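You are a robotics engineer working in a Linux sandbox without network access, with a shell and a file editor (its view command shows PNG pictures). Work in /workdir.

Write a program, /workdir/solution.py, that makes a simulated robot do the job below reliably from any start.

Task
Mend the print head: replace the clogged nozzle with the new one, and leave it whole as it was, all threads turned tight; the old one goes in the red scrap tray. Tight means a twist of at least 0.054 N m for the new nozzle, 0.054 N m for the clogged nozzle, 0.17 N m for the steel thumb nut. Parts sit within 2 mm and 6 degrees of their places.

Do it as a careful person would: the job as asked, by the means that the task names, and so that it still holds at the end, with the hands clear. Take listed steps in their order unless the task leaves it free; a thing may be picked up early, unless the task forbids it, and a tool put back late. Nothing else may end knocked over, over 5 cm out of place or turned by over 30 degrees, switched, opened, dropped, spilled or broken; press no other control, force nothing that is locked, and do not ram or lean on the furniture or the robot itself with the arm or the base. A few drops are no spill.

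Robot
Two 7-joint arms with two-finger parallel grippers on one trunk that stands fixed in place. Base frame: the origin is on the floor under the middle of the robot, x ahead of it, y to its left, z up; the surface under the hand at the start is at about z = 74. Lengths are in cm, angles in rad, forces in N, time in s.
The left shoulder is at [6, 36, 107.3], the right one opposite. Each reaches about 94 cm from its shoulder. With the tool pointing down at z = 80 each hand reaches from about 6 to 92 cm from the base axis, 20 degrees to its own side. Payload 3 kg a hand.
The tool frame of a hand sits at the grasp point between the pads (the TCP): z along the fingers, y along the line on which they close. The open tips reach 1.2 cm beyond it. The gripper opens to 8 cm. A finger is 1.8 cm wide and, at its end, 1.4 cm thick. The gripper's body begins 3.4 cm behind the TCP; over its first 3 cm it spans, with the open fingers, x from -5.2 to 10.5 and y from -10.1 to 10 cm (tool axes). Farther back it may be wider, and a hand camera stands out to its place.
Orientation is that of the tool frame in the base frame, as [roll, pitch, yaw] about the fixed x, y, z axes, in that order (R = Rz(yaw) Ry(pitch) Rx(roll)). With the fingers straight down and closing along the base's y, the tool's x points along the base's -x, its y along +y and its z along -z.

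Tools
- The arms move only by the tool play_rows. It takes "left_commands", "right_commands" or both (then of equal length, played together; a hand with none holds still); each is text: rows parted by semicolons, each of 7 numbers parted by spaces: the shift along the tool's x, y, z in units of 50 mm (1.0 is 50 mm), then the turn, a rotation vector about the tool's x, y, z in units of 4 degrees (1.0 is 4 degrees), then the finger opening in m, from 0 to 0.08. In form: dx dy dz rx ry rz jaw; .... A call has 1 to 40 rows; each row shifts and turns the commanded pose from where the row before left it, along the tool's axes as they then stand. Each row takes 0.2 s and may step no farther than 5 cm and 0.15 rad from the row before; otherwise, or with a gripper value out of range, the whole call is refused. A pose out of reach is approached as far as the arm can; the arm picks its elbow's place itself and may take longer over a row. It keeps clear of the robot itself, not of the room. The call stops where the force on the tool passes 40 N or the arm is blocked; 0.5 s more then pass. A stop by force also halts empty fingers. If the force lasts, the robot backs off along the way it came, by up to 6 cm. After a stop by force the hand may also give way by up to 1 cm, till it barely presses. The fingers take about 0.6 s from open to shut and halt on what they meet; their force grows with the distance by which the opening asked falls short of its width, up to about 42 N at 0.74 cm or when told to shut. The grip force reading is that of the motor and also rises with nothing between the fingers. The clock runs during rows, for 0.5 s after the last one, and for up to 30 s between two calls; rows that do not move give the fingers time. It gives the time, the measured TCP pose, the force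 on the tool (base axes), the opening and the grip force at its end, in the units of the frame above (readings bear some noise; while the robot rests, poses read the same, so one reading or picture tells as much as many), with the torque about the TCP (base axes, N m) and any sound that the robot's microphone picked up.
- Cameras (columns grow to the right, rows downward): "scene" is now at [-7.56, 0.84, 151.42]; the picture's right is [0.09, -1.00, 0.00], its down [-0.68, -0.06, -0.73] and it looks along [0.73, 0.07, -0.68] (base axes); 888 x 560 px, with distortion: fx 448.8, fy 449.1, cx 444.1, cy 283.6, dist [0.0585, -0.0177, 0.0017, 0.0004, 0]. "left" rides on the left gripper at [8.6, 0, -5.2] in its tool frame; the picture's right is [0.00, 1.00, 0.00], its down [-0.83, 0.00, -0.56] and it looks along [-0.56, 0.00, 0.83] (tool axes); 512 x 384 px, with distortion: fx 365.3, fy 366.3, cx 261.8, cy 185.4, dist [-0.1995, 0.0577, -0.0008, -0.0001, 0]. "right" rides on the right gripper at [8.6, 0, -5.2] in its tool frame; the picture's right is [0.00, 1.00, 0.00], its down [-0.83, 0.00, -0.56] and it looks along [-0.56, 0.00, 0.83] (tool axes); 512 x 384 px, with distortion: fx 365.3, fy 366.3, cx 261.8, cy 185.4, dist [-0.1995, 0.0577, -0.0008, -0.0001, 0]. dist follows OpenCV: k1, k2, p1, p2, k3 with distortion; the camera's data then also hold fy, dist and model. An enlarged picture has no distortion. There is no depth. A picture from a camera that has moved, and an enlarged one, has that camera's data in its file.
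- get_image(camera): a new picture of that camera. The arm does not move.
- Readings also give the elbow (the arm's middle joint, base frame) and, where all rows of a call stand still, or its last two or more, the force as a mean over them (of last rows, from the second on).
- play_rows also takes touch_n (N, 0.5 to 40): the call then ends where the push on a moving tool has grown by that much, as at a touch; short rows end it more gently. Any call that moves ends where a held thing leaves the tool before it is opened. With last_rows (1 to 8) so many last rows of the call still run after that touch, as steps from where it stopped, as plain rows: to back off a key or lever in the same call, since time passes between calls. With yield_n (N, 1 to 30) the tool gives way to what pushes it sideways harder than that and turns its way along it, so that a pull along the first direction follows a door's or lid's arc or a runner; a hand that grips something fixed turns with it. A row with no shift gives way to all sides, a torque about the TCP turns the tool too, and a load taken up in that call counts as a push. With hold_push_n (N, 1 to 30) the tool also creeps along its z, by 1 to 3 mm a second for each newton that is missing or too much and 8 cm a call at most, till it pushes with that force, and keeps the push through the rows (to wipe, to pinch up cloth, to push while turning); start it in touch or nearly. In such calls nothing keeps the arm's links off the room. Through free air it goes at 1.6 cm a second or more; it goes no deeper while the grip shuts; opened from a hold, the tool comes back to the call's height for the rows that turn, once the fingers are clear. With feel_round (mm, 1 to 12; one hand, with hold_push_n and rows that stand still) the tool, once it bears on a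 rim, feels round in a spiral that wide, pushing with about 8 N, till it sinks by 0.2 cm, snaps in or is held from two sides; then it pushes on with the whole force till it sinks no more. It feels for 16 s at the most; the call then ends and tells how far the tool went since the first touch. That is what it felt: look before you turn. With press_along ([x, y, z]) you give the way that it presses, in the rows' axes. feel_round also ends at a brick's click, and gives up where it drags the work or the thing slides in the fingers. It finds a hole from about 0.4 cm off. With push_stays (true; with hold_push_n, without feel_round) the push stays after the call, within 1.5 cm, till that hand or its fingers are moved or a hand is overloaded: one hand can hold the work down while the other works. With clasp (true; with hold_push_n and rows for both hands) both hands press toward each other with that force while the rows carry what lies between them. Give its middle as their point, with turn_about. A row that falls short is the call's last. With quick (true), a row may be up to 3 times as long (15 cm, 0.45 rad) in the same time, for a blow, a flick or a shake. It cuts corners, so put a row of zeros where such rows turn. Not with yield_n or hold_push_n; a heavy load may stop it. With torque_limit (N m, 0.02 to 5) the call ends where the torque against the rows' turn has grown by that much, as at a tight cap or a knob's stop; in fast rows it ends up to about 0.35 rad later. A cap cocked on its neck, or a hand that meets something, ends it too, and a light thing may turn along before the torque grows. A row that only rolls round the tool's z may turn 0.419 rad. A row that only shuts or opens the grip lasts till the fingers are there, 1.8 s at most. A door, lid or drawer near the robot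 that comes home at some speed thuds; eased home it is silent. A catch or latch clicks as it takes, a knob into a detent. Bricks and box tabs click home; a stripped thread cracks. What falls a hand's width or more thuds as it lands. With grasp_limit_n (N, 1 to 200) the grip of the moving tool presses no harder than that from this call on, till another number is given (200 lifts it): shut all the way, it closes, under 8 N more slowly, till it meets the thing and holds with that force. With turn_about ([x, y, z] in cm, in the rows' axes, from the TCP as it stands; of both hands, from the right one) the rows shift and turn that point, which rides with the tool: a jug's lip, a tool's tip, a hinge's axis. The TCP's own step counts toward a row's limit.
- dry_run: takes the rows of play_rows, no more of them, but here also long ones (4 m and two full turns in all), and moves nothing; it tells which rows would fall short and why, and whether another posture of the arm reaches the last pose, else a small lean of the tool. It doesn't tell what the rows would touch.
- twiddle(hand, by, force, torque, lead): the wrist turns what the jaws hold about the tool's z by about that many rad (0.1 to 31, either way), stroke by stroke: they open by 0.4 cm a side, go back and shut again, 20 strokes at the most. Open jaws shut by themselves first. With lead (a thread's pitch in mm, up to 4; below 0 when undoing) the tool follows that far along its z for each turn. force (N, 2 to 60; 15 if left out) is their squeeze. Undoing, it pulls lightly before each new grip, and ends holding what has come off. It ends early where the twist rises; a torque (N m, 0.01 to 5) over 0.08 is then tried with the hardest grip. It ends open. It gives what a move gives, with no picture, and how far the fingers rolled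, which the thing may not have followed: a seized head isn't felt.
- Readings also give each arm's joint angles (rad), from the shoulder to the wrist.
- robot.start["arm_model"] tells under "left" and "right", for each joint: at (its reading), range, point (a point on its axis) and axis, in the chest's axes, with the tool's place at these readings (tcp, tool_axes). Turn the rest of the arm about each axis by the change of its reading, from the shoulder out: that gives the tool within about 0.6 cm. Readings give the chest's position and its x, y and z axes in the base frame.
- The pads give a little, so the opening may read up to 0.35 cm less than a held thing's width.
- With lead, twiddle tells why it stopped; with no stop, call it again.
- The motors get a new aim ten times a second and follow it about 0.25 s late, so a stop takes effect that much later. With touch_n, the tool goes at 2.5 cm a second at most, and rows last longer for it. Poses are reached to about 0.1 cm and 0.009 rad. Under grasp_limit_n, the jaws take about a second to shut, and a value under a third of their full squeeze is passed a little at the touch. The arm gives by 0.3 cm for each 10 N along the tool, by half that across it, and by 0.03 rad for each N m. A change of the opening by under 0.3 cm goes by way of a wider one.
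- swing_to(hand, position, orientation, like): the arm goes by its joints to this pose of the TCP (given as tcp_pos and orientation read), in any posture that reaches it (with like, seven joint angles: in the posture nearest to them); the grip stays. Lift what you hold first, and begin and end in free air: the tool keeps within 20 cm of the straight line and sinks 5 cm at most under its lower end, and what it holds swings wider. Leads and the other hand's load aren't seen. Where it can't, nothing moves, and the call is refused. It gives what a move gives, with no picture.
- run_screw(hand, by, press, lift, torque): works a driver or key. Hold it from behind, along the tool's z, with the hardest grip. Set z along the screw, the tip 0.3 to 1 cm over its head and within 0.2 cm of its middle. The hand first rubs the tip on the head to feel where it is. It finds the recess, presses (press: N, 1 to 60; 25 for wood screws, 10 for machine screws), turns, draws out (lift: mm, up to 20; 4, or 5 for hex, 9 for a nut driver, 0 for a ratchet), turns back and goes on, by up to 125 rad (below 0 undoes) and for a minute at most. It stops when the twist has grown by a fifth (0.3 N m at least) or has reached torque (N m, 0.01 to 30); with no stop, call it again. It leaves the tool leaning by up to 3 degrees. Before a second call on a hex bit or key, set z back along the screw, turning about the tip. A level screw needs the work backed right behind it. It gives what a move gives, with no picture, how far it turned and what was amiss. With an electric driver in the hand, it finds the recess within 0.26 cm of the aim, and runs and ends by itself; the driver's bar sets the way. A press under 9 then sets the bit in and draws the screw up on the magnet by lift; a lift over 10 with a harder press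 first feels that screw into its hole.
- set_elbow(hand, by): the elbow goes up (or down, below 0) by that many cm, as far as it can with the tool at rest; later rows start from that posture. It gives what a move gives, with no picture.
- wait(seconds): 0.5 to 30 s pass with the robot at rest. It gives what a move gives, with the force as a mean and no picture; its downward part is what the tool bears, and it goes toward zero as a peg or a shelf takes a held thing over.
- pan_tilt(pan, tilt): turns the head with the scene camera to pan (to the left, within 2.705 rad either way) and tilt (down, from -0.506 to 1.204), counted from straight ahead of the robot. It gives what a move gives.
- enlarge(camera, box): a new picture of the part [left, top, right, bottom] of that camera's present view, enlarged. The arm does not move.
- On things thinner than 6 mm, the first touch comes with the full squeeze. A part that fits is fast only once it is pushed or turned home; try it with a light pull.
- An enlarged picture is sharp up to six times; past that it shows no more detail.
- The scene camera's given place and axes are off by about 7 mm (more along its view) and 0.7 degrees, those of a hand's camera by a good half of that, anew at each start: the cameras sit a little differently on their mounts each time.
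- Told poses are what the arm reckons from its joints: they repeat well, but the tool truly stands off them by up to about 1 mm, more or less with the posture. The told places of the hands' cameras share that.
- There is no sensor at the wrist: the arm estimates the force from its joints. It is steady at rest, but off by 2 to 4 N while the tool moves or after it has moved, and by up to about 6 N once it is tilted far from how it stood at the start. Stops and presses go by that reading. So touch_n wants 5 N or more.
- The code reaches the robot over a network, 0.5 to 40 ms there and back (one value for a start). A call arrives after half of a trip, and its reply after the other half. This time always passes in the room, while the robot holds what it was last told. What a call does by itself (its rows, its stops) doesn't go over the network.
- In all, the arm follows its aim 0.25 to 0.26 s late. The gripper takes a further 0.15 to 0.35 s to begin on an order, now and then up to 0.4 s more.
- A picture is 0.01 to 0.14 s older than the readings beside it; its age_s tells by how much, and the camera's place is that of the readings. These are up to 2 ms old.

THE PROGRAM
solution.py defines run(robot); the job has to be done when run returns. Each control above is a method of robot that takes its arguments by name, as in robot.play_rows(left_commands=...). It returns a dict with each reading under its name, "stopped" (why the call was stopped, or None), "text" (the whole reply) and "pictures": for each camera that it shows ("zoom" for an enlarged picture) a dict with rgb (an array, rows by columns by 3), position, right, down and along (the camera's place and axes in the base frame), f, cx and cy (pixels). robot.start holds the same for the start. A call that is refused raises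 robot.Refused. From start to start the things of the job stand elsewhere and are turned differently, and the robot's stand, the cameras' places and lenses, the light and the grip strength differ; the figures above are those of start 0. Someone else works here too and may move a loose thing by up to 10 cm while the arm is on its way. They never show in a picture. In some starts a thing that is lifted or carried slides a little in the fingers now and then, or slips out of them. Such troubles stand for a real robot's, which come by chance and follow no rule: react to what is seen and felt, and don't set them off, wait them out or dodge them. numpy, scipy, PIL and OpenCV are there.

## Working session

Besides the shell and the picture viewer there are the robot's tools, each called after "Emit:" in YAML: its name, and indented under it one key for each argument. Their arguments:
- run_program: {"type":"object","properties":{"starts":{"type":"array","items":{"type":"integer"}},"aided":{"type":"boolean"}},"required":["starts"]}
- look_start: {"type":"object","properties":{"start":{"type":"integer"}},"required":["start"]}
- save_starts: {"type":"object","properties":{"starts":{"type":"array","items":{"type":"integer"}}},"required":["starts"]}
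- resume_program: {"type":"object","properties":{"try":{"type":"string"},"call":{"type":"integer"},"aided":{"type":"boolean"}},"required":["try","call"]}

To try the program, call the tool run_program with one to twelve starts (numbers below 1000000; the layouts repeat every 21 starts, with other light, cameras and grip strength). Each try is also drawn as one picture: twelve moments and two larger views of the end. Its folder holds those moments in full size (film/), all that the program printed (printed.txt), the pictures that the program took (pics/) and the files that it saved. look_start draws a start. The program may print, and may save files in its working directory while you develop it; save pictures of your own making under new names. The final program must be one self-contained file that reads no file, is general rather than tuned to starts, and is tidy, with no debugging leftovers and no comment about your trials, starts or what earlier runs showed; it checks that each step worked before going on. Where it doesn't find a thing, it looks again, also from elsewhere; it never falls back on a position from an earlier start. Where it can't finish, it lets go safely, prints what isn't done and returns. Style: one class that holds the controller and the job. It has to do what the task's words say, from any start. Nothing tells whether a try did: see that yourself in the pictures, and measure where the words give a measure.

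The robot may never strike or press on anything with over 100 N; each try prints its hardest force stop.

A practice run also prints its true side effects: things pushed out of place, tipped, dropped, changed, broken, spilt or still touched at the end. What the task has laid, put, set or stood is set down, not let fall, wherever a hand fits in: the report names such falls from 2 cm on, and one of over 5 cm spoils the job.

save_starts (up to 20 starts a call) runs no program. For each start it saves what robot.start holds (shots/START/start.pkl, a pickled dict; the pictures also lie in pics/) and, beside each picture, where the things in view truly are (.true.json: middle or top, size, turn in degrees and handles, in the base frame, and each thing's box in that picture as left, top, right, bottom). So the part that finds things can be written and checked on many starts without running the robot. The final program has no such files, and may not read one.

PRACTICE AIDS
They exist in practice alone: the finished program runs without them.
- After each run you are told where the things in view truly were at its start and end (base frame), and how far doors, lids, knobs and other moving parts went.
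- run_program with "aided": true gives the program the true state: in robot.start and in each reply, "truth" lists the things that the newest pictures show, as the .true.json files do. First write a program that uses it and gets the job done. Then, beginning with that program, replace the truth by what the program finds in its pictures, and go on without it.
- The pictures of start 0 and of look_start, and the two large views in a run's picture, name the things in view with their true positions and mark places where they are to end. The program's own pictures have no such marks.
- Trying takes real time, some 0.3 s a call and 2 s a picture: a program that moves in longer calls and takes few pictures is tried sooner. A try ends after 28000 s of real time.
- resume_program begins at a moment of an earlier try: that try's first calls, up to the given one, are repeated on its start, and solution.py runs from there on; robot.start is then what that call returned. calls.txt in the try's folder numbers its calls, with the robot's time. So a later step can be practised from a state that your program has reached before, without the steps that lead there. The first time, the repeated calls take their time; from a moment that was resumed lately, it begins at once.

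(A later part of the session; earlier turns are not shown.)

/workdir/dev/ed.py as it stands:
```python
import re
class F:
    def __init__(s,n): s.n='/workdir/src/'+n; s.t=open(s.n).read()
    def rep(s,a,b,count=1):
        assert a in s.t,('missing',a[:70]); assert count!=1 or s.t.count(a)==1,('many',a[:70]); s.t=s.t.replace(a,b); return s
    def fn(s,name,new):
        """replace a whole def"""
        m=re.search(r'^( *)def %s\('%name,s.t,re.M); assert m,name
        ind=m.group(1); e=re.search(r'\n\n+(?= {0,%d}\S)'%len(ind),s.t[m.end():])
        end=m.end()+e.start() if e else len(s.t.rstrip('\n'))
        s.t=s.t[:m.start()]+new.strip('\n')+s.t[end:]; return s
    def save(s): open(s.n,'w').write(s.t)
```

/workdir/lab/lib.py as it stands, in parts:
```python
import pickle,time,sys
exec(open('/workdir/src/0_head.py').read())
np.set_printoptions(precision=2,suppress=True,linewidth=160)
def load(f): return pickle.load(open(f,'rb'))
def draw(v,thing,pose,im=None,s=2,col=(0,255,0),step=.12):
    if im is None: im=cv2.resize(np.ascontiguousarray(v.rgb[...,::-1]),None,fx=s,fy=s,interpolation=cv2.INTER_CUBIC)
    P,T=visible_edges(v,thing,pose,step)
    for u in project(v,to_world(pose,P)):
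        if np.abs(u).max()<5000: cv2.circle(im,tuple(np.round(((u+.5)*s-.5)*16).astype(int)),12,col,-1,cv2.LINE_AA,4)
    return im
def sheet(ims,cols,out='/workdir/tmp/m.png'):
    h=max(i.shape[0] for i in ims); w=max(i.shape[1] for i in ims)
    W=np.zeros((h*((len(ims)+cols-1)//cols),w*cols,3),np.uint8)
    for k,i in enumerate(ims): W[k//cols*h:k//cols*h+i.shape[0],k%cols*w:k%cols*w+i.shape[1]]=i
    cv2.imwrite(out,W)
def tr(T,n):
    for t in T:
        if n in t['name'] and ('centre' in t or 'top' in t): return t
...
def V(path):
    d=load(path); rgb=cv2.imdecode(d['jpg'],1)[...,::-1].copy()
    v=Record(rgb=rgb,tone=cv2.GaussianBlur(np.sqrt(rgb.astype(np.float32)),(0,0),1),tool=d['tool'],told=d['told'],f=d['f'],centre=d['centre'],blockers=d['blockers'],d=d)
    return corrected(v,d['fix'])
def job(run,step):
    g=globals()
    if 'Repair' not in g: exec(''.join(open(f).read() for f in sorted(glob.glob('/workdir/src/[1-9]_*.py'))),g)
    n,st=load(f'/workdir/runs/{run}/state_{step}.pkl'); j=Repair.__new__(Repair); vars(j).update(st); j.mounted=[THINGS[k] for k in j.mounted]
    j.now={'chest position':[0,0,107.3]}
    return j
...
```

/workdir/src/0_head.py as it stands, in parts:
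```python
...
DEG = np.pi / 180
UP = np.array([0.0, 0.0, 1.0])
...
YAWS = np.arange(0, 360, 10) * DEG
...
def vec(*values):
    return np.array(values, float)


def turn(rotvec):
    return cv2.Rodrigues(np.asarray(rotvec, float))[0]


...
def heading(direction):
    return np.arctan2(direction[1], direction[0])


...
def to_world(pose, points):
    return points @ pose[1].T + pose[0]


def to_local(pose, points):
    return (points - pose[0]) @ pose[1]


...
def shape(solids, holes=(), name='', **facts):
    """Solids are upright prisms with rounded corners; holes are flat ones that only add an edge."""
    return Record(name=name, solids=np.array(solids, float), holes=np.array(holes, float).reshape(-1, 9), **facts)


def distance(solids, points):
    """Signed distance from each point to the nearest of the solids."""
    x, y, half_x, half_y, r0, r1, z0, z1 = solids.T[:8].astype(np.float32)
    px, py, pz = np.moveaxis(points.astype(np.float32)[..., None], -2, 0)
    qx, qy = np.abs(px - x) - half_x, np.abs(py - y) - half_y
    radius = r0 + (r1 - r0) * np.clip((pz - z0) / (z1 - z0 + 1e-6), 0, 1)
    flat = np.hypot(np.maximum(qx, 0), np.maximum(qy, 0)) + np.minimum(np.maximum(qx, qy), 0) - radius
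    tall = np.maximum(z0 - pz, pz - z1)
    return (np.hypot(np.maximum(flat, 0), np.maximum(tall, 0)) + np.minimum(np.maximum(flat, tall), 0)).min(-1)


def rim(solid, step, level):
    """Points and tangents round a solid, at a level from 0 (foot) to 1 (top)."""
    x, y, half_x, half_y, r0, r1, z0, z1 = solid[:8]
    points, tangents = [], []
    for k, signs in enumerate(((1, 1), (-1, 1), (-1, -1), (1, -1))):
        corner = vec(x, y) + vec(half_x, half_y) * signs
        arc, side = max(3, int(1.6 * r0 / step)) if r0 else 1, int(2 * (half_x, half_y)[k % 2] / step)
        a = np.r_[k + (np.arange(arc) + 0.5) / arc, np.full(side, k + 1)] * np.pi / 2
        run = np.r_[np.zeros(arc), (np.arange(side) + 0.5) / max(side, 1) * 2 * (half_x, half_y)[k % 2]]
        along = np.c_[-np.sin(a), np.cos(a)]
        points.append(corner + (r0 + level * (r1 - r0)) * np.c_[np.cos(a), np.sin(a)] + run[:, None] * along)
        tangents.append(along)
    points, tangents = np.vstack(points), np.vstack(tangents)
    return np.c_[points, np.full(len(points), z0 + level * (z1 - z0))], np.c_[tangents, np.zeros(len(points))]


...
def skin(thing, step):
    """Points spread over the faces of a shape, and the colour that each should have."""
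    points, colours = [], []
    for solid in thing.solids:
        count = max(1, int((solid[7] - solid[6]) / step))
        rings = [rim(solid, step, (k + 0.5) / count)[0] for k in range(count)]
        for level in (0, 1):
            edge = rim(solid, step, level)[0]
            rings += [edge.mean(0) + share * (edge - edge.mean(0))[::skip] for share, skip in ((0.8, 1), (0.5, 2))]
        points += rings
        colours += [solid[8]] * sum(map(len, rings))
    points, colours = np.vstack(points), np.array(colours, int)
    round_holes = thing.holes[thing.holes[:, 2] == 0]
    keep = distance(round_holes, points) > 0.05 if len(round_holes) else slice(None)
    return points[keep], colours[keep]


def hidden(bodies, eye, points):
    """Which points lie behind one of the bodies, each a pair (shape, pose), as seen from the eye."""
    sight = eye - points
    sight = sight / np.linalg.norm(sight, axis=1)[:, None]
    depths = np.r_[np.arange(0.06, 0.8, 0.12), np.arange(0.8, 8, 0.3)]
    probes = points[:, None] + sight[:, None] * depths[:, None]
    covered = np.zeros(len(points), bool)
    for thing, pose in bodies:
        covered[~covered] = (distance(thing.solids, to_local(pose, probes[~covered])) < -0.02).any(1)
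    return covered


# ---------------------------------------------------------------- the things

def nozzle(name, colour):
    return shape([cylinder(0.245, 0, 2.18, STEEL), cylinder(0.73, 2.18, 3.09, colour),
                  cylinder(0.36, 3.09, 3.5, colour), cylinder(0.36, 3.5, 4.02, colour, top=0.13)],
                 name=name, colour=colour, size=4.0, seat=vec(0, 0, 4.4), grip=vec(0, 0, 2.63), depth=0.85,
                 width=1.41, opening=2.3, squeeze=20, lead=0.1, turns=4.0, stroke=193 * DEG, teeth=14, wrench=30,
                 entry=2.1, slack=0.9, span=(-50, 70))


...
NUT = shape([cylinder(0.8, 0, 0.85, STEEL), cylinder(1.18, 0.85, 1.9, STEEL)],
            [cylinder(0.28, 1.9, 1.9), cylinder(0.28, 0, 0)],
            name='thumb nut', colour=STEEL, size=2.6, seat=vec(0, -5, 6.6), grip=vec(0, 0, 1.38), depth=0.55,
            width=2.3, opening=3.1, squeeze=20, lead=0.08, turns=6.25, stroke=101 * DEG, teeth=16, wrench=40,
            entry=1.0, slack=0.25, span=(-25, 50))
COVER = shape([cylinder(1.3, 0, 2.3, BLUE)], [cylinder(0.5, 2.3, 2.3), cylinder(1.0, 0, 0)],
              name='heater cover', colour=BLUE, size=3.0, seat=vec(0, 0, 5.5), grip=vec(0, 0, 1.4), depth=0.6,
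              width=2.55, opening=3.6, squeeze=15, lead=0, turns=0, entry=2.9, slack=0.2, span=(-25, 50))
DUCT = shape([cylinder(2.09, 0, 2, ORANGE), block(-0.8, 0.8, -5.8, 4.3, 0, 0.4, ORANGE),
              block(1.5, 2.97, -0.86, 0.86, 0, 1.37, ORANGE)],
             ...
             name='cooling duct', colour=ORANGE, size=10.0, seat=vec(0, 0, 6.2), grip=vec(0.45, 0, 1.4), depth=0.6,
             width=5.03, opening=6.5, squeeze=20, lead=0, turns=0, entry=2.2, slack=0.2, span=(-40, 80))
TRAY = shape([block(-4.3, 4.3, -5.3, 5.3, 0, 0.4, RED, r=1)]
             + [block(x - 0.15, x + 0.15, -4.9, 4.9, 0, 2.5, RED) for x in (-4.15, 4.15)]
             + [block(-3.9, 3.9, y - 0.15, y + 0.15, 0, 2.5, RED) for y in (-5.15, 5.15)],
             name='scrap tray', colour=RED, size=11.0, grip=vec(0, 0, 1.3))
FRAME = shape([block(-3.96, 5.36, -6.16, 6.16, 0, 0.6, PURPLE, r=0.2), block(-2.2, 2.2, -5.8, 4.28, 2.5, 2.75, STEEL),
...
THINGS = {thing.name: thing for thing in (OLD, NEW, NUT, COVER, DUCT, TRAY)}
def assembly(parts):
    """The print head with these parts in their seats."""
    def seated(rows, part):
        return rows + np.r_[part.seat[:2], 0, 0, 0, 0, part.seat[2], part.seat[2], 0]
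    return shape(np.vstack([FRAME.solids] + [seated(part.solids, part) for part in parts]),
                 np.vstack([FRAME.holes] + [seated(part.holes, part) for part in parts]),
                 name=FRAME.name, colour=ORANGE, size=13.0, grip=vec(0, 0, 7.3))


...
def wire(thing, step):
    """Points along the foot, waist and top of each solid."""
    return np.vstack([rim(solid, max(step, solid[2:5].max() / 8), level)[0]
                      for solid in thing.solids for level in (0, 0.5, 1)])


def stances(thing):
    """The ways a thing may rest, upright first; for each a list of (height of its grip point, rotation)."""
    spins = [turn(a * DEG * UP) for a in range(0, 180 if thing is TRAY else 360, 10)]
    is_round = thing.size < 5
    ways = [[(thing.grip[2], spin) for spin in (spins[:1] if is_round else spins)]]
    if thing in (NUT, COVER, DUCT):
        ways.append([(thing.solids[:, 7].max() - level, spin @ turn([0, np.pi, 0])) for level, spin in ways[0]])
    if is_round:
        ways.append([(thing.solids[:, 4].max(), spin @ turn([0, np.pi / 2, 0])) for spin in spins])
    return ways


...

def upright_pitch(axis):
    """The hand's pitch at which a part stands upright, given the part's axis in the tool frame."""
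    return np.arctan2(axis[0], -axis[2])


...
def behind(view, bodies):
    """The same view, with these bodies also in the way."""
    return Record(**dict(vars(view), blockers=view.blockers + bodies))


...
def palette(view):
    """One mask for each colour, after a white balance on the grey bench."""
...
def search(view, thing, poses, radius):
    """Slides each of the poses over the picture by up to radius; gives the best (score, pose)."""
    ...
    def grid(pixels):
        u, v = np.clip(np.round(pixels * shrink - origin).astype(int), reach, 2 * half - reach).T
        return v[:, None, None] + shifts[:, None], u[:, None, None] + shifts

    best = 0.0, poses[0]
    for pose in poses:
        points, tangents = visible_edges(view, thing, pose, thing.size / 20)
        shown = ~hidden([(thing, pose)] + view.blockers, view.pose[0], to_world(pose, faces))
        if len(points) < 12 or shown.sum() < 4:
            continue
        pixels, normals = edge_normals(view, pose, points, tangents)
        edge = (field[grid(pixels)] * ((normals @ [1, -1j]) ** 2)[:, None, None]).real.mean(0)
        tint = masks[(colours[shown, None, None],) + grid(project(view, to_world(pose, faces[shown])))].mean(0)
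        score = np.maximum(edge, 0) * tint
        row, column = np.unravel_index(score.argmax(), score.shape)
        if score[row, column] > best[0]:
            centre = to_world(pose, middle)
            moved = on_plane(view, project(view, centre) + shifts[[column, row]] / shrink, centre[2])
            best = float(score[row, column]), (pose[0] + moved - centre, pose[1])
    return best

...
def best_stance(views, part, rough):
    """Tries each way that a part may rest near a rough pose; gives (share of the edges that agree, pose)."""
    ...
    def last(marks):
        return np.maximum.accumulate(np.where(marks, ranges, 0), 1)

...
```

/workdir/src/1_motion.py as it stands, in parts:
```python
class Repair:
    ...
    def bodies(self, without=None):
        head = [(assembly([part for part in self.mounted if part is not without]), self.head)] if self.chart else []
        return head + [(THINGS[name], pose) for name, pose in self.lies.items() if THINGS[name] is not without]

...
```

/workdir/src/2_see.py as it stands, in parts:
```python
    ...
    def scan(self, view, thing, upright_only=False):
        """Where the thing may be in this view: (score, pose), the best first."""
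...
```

```bash
cd /workdir && cat > lab/hist.py <<'E'
import sys,glob,pickle,re
run=sys.argv[1]; last={}
for f in sorted(glob.glob(f'/workdir/runs/{run}/view_*.pkl'),key=lambda f:int(re.findall(r'view_(\d+)',f)[0])):
    d=pickle.load(open(f,'rb'))
    for n,t in d['truth'].items():
        if any(k in n for k in sys.argv[2:]):
            c=(t.get('centre'),t.get('yaw'),t.get('tilt'))
            if c[0] and last.get(n)!=c: print(f.split('_')[-1][:-4],d['who'],n,c); last[n]=c
E
python3 lab/hist.py 023_start2 duct tray; grep "^   #\(9[6-9]\|10[01]\|14[0-4]\) " runs/023_start2/log.txt | cut -c1-150; grep -n "^9[6-9]\b\|^14[0-3]\b" runs/023_start2/calls.txt | cut -c1-200
```

```text
3 find_head cooling duct ([76.4, -9.8, 81.2], -90.0, 0)
13 calibrate red scrap tray ([77.0, 6.5, 75.2], -90.0, 0)
90 approach_seat cooling duct ([76.5, -9.7, 81.2], -90.0, 0)
102 approach_seat cooling duct ([64.7, -21.8, 75.0], -90.0, 0)
147 close_look red scrap tray ([77.5, 6.6, 75.2], -90.0, 0)
232 set_in cooling duct ([76.4, -9.7, 84.0], -90.0, 0)
239 seen_seated cooling duct ([76.5, -9.8, 81.2], -90.0, 0)
   #96 t221 travel lower_load [64.06, -20.9, 77.33] F [-0.9, -0.7, 1.5] w 5.04 T -0.03  
   #97 t223 glide lower [64.08, -20.92, 75.97] F [-0.4, 0.6, 1.1] w 5.04 T 0.05 TOUCH 
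   #98 t224 set_jaw let_go [64.07, -20.92, 75.97] F [-0.4, 0.7, 0.6] w 6.54 T 0.04  
   #99 t226 glide let_go [64.05, -20.95, 79.46] F [-0.7, -0.3, 0.1] w 6.54 T -0.05  
   #100 t228 set_jaw approach_seat [64.04, -20.93, 79.43] F [-1.4, 0.1, 1.1] w 3.82 T -0.07  
   #101 t231 travel approach_seat [75.89, -9.03, 84.98] F [-0.9, -0.9, -0.4] w 3.61 T -0.1  
   #140 t322 travel lower_load [76.58, 6.43, 78.91] F [0.6, -0.8, 1.4] w 1.36 T -0.01  
   #141 t325 glide lower [76.59, 6.49, 77.0] F [0.6, -0.5, 1.7] w 1.39 T 0.1 TOUCH 
   #142 t326 set_jaw let_go [76.59, 6.49, 77.0] F [0.7, -0.8, 1.2] w 2.29 T 0.1  
   #143 t328 glide let_go [76.65, 6.42, 80.49] F [0.6, -0.4, -0.3] w 2.29 T 0.02  
   #144 t330 set_jaw pick_up [76.64, 6.43, 80.46] F [0.9, -0.6, -0.6] w 2.29 T -0.08  
96:96 221.0 s play_rows
97:97 223.3 s play_rows
98:98 224.4 s play_rows
99:99 225.9 s play_rows
140:140 322.1 s play_rows
141:141 324.7 s play_rows
142:142 326.1 s play_rows
143:143 327.6 s play_rows
```

View /workdir/runs/023_start2/film.png

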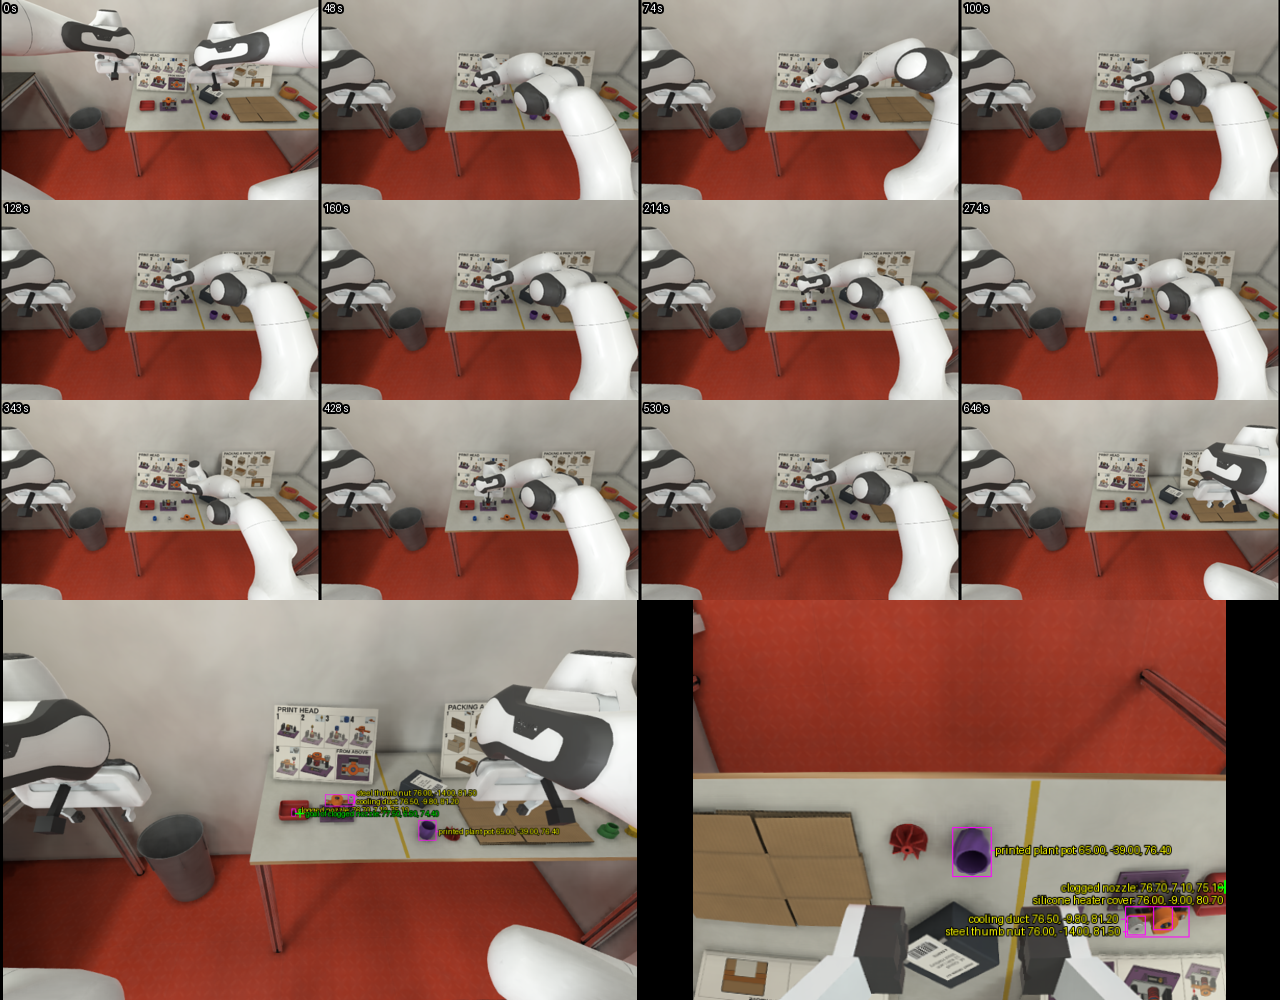

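```bash
cd /workdir && cat > lab/t1.py <<'E'
exec(open('/workdir/lab/lib.py').read())
ims=[]
for n in (334,345,348,350,353,357):
    v=V(f'runs/023_start7/view_{n}.pkl'); im=np.ascontiguousarray(v.rgb[...,::-1]); im=cv2.resize(im,(600,int(600*im.shape[0]/im.shape[1])),interpolation=cv2.INTER_AREA); ims.append(im); print(n,v.rgb.shape)
sheet(ims,3)
E
python3 lab/t1.py
```

```text
334 (384, 512, 3)
345 (384, 512, 3)
348 (384, 512, 3)
350 (384, 512, 3)
353 (562, 888, 3)
357 (384, 512, 3)
```

View /workdir/tmp/m.png

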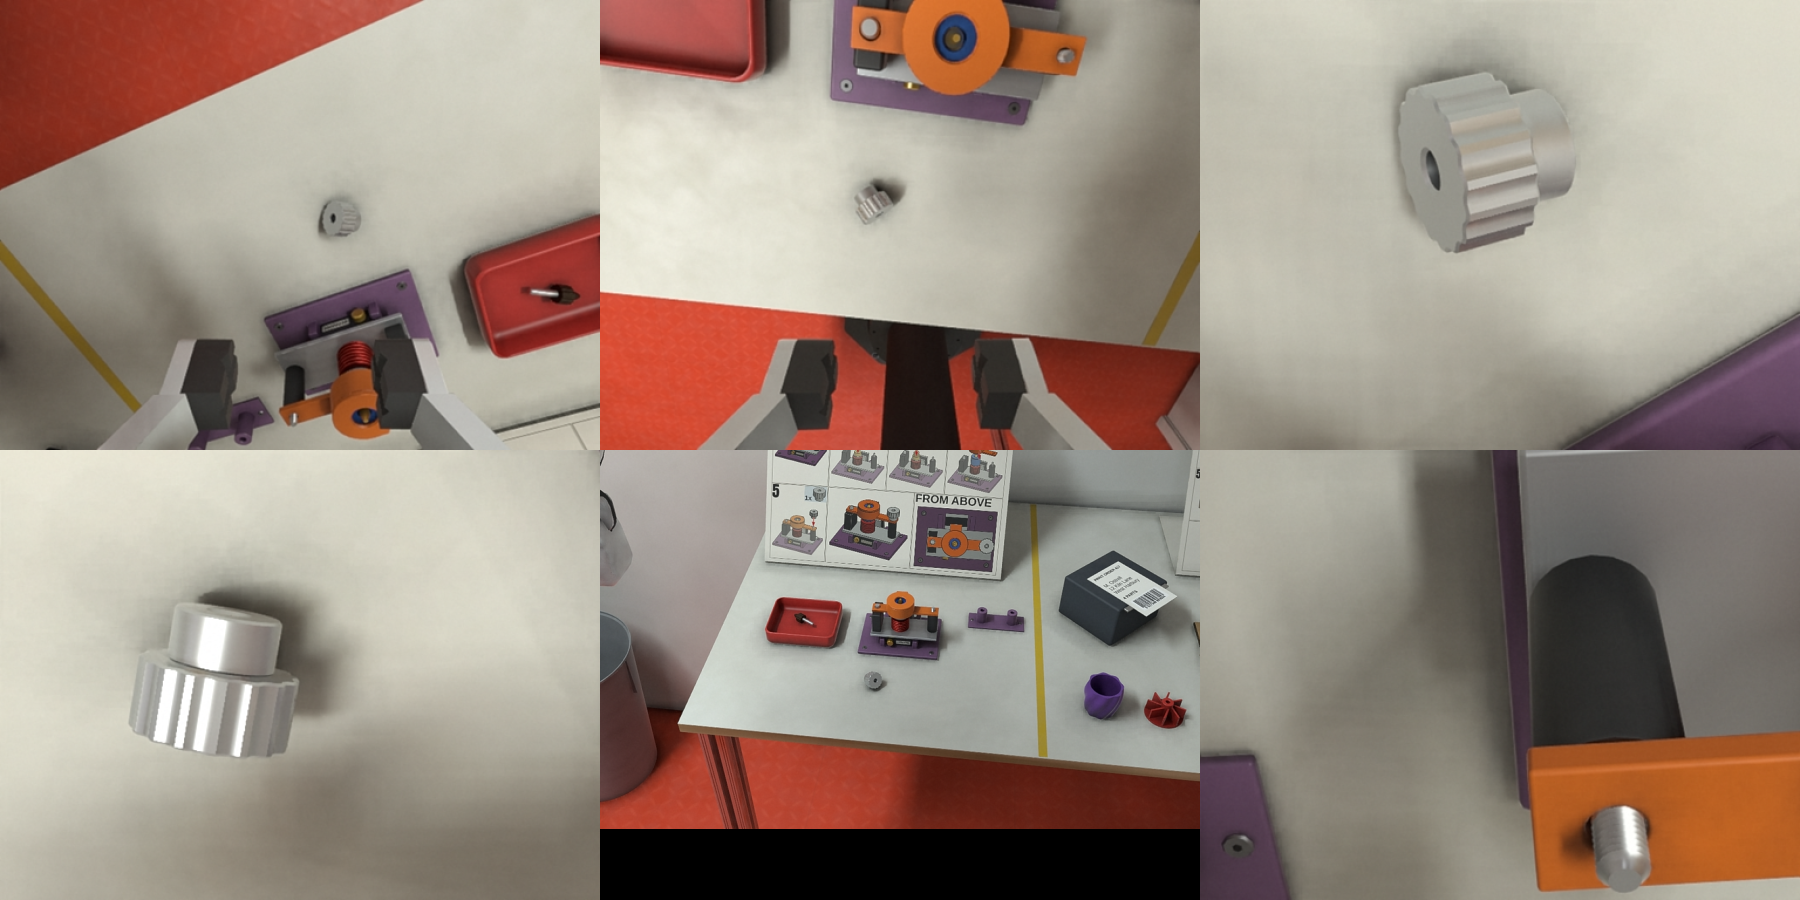

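```bash
cd /workdir && python3 - <<'E'
import sys; sys.path.insert(0,'dev')
from ed import F
f=F('0_head.py')
f.rep("entry=2.1, slack=0.9, span=(-50, 70))","band=0.9, entry=2.1, slack=0.9, span=(-50, 70), tilts=(0, 90))")
f.rep("entry=1.0, slack=0.25, span=(-25, 50))","band=1.05, entry=1.0, slack=0.25, span=(-25, 50), tilts=(0, 180, 90, 64))")
f.rep("width=2.55, opening=3.6, squeeze=15, lead=0, turns=0, entry=2.9, slack=0.2, span=(-25, 50))",
      "width=2.55, opening=3.6, squeeze=15, lead=0, turns=0,\n              band=1.8, entry=2.9, slack=0.2, span=(-25, 50), tilts=(0, 180, 90))")
f.rep("width=5.03, opening=6.5, squeeze=20, lead=0, turns=0, entry=2.2, slack=0.2, span=(-40, 80))",
      "width=5.03, opening=6.5, squeeze=20, lead=0, turns=0,\n             band=1.2, entry=2.2, slack=0.2, span=(-40, 80), tilts=(0, 180))")
f.rep("size=11.0, grip=vec(0, 0, 1.3))","size=11.0, grip=vec(0, 0, 1.3), tilts=(0,))")
f.rep("size=13.0, grip=vec(0, 0, 7.3))","size=13.0, grip=vec(0, 0, 7.3), tilts=(0,))")
f.fn('stances','''
def stances(thing):
    """The ways a thing may rest, upright first; for each a list of (height of its grip point, rotation)."""
    ways = []
    for tilt in thing.tilts:
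        lean = turn([0, tilt * DEG, 0])
        height = -((wire(thing, 0.1) - thing.grip) @ lean[2]).min()
        yaws = YAWS[:1 if thing.size < 5 and tilt % 180 == 0 else 18 if thing is TRAY else None]
        ways.append([(height, turn(yaw * UP) @ lean) for yaw in yaws])
    return ways
''')
f.rep('''def upright_pitch(axis):''','''def purchase(part, pose):
    """The length of the part's gripping band that lies well between the pads, from its pose in the tool frame."""
    x, _, z = to_world(pose, part.grip + np.linspace(-0.5, 0.5, 11)[:, None] * part.band * UP).T
    return part.band * np.clip((0.85 - np.maximum(np.abs(x), np.abs(z - 0.3))) / 0.25, 0, 1).mean()


def upright_pitch(axis):''')
f.rep('''        edge = (field[grid(pixels)] * ((normals @ [1, -1j]) ** 2)[:, None, None]).real.mean(0)
''','''        edges = (field[grid(pixels)] * ((normals @ [1, -1j]) ** 2)[:, None, None]).real
        sectors = np.array_split(heading(normals.T * np.sign(normals[:, 1])).argsort(), 3)
        edge = (edges.mean(0) + np.min([edges[sector].mean(0) for sector in sectors], 0)) / 2
''')
f.save()
E
cat > lab/t2.py <<'E'
exec(open('/workdir/lab/lib.py').read())
j=job('023_start7',8); j.lies.pop('thumb nut')
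for n in map(int,sys.argv[1:]):
    v=V(f'runs/023_start7/view_{n}.pkl'); t=time.time(); r=j.scan(v,NUT); T=v.d['truth'].get('steel thumb nut'); c=np.array(T['centre'])
    good=[s for s,p in r if np.linalg.norm((to_world(p,NUT.grip)-c)[:2])<2]; bad=[(round(s,2),to_world(p,NUT.grip).round(0)) for s,p in r if np.linalg.norm((to_world(p,NUT.grip)-c)[:2])>=2]
    print(n,len(r),np.array(good[:1]),bad[:3],'%.0fs'%(time.time()-t))
E
python3 lab/t2.py 109 289 334 335 336 345 353
```

```text
Still running in the background as job /tmp/bash_jobs.1000/511ef34375cd (pid 4065).
```

```bash
cat /tmp/bash_jobs.1000/511ef34375cd/stdout /tmp/bash_jobs.1000/511ef34375cd/stderr; top -bn1 | head -12
```

```text
top - 20:28:44 up  3:48,  0 users,  load average: 1.01, 0.93, 0.69
Tasks: 82 total, 2 running, 80 sleep, 0 d-sleep, 0 stopped, 0 zombie
%Cpu(s): 52.5 us,  0.0 sy,  0.0 ni, 47.5 id,  0.0 wa,  0.0 hi,  0.0 si,  0.0 st 
MiB Mem :   3984.7 total,   3502.8 free,    459.4 used,    247.3 buff/cache     
MiB Swap:      0.0 total,      0.0 free,      0.0 used.   3525.3 avail Mem 

  PID USER      PR  NI    VIRT    RES    SHR S  %CPU  %MEM     TIME+ COMMAND
 4069 agent     20   0  646464 178884  56636 R  98.9   4.4   9:33.33 python3.13
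    1 root      10 -10   66236  13808  10132 S   4.9   0.3   0:51.79 process_a+
    2 root      20   0       0      0      0 S   0.0   0.0   0:00.01 kthreadd
    3 root      20   0       0      0      0 S   0.0   0.0   0:00.00 pool_work+
    4 root       0 -20       0      0      0 I   0.0   0.0   0:00.00 kworker/R+
```

```bash
cd /workdir && kill -- -$(cat /tmp/bash_jobs.1000/511ef34375cd/pid); python3 - <<'E'
import sys; sys.path.insert(0,'dev')
from ed import F
f=F('0_head.py')
f.rep('''def distance(solids, points):
    """Signed distance from each point to the nearest of the solids."""
''','''def distances(solids, points):
    """Signed distance from each point to each of the solids."""
''')
f.rep('''    return (np.hypot(np.maximum(flat, 0), np.maximum(tall, 0)) + np.minimum(np.maximum(flat, tall), 0)).min(-1)
''','''    return np.hypot(np.maximum(flat, 0), np.maximum(tall, 0)) + np.minimum(np.maximum(flat, tall), 0)


def distance(solids, points):
    return distances(solids, points).min(-1, initial=np.inf)
''')
f.fn('hidden','''
def hidden(bodies, eye, points):
    """Which points lie behind one of the bodies, each a pair (shape, pose), as seen from the eye."""
    covered = np.zeros(len(points), bool)
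    if not len(points):
        return covered
    sight = eye - points
    sight = sight / np.linalg.norm(sight, axis=1)[:, None]
    probes = points + sight * np.r_[np.arange(0.06, 0.8, 0.12), np.arange(0.8, 8, 0.3)][:, None, None]
    middles = probes.mean(1)
    spreads = np.linalg.norm(probes - middles[:, None], axis=2).max(1)
    for thing, pose in bodies:
        near = distances(thing.solids, to_local(pose, middles)) < spreads[:, None]
        if near.any():
            tested = to_local(pose, probes[near.any(1)][:, ~covered])
            covered[~covered] = (distance(thing.solids[near.any(0)], tested) < -0.02).any(0)
    return covered
''')
f.rep('''    round_holes = thing.holes[thing.holes[:, 2] == 0]
    keep = distance(round_holes, points) > 0.05 if len(round_holes) else slice(None)
''','''    keep = distance(thing.holes, points) > 0.05
''')
f.save()
E
cat > lab/t3.py <<'E'
exec(open('/workdir/lab/lib.py').read())
import cProfile,pstats
j=job('023_start7',8); j.lies.pop('thumb nut')
v=behind(V('runs/023_start7/view_345.pkl'),j.bodies()); c=vec(65.7,14,75.1)
ways=sum(stances(NUT),[]); poses=[(c-s@NUT.grip,s) for h,s in ways]
palette(v)
cProfile.run('r=search(v,NUT,poses,0.9)','/tmp/p'); pstats.Stats('/tmp/p').sort_stats('cumtime').print_stats(12); print(r)
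E
python3 lab/t3.py | cut -c1-120
```

```text
Wed Dec 23 20:29:07 2026    /tmp/p

         296376 function calls in 0.760 seconds

   Ordered by: cumulative time
   List reduced from 122 to 12 due to restriction <12>

   ncalls  tottime  percall  cumtime  percall filename:lineno(function)
        1    0.000    0.000    0.760    0.760 {built-in method builtins.exec}
        1    0.000    0.000    0.759    0.759 <string>:1(<module>)
        1    0.126    0.126    0.759    0.759 <string>:361(search)
       74    0.002    0.000    0.415    0.006 <string>:348(visible_edges)
      148    0.039    0.000    0.292    0.002 <string>:165(hidden)
       74    0.008    0.000    0.266    0.004 <string>:134(outline)
      455    0.069    0.000    0.246    0.001 <string>:118(rim)
      741    0.111    0.000    0.138    0.000 <string>:103(distances)
      149    0.001    0.000    0.111    0.001 <string>:114(distance)
     2395    0.107    0.000    0.107    0.000 {method 'reduce' of 'numpy.ufunc' objects}
      534    0.001    0.000    0.053    0.000 {method 'mean' of 'numpy.ndarray' objects}


(0.5714477299016969, (array([66.58, 13.28, 73.72]), array([[1., 0., 0.],
       [0., 1., 0.],
       [0., 0., 1.]])))
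```

```bash
cd /workdir && python3 - <<'E'
import sys; sys.path.insert(0,'dev')
from ed import F
f=F('0_head.py')
f.rep('''def rim(solid, step, level):
    """Points and tangents round a solid, at a level from 0 (foot) to 1 (top)."""
''','''def rim(solid, step, level):
    """Points and tangents round a solid, at a level from 0 (foot) to 1 (top)."""
    return traced_rim(tuple(solid), step, level)


@lru_cache(maxsize=None)
def traced_rim(solid, step, level):
''')
f.save()
E
cat > lab/t3.py <<'E'
exec(open('/workdir/lab/lib.py').read())
run=sys.argv[1]; ims=[]
for n in sys.argv[2:]:
    name,rough,ids,bl=load(f'runs/{run}/stance_{n}.pkl'); part=THINGS[name]
    vs=[V(f'runs/{run}/view_{i}.pkl') for i in ids]
    for v,b in zip(vs,bl): v.blockers=b
    t=time.time(); s,p=best_stance(vs,part,rough); T=tr(vs[-1].d['truth'].values(),name.split()[-1] if 'nozzle' not in name else name)
    print(n,'%.2f'%s,to_world(p,part.solids[:,7].max()/2*UP),'tilt %.0f'%(np.arccos(p[1][2,2])/DEG),T and (T['centre'],T['tilt']),'%.1fs'%(time.time()-t))
    ims+=[draw(v,part,p,s=1) for v in vs]
sheet(ims,4)
E
python3 lab/t3.py 023_start7 92 114 294 343 350 359
```

```text
92 0.90 [76.11  5.97 82.07] tilt 0 ([76.0, 6.0, 82.0], 0) 3.5s
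114 0.79 [60.16 12.67 74.97] tilt 180 ([60.1, 12.7, 74.9], 180) 3.8s
294 0.74 [64.22 11.13 74.97] tilt 180 ([64.1, 11.1, 74.9], 180) 4.3s
343 0.27 [80.29 21.32 74.98] tilt 180 ([65.7, 14.0, 75.1], 63) 3.4s
350 0.77 [65.86 13.98 75.15] tilt 64 ([65.7, 14.0, 75.1], 63) 3.7s
359 0.66 [76.74  6.03 74.98] tilt 0 ([65.7, 14.0, 75.1], 63) 4.1s
```

```bash
cd /workdir && python3 - <<'E'
import cv2,numpy as np,glob
ims=[]
for s in (0,1,3,4,6,8,9,11,15,21,22,31):
    f=glob.glob(f'shots/{s}/pics/*scene.png')[0]; im=cv2.imread(f); ims.append(cv2.resize(im,(355,224),interpolation=cv2.INTER_AREA))
cv2.imwrite('tmp/m.png',np.vstack([np.hstack(ims[i:i+4]) for i in (0,4,8)]))
E
```

```text
(no output)
```

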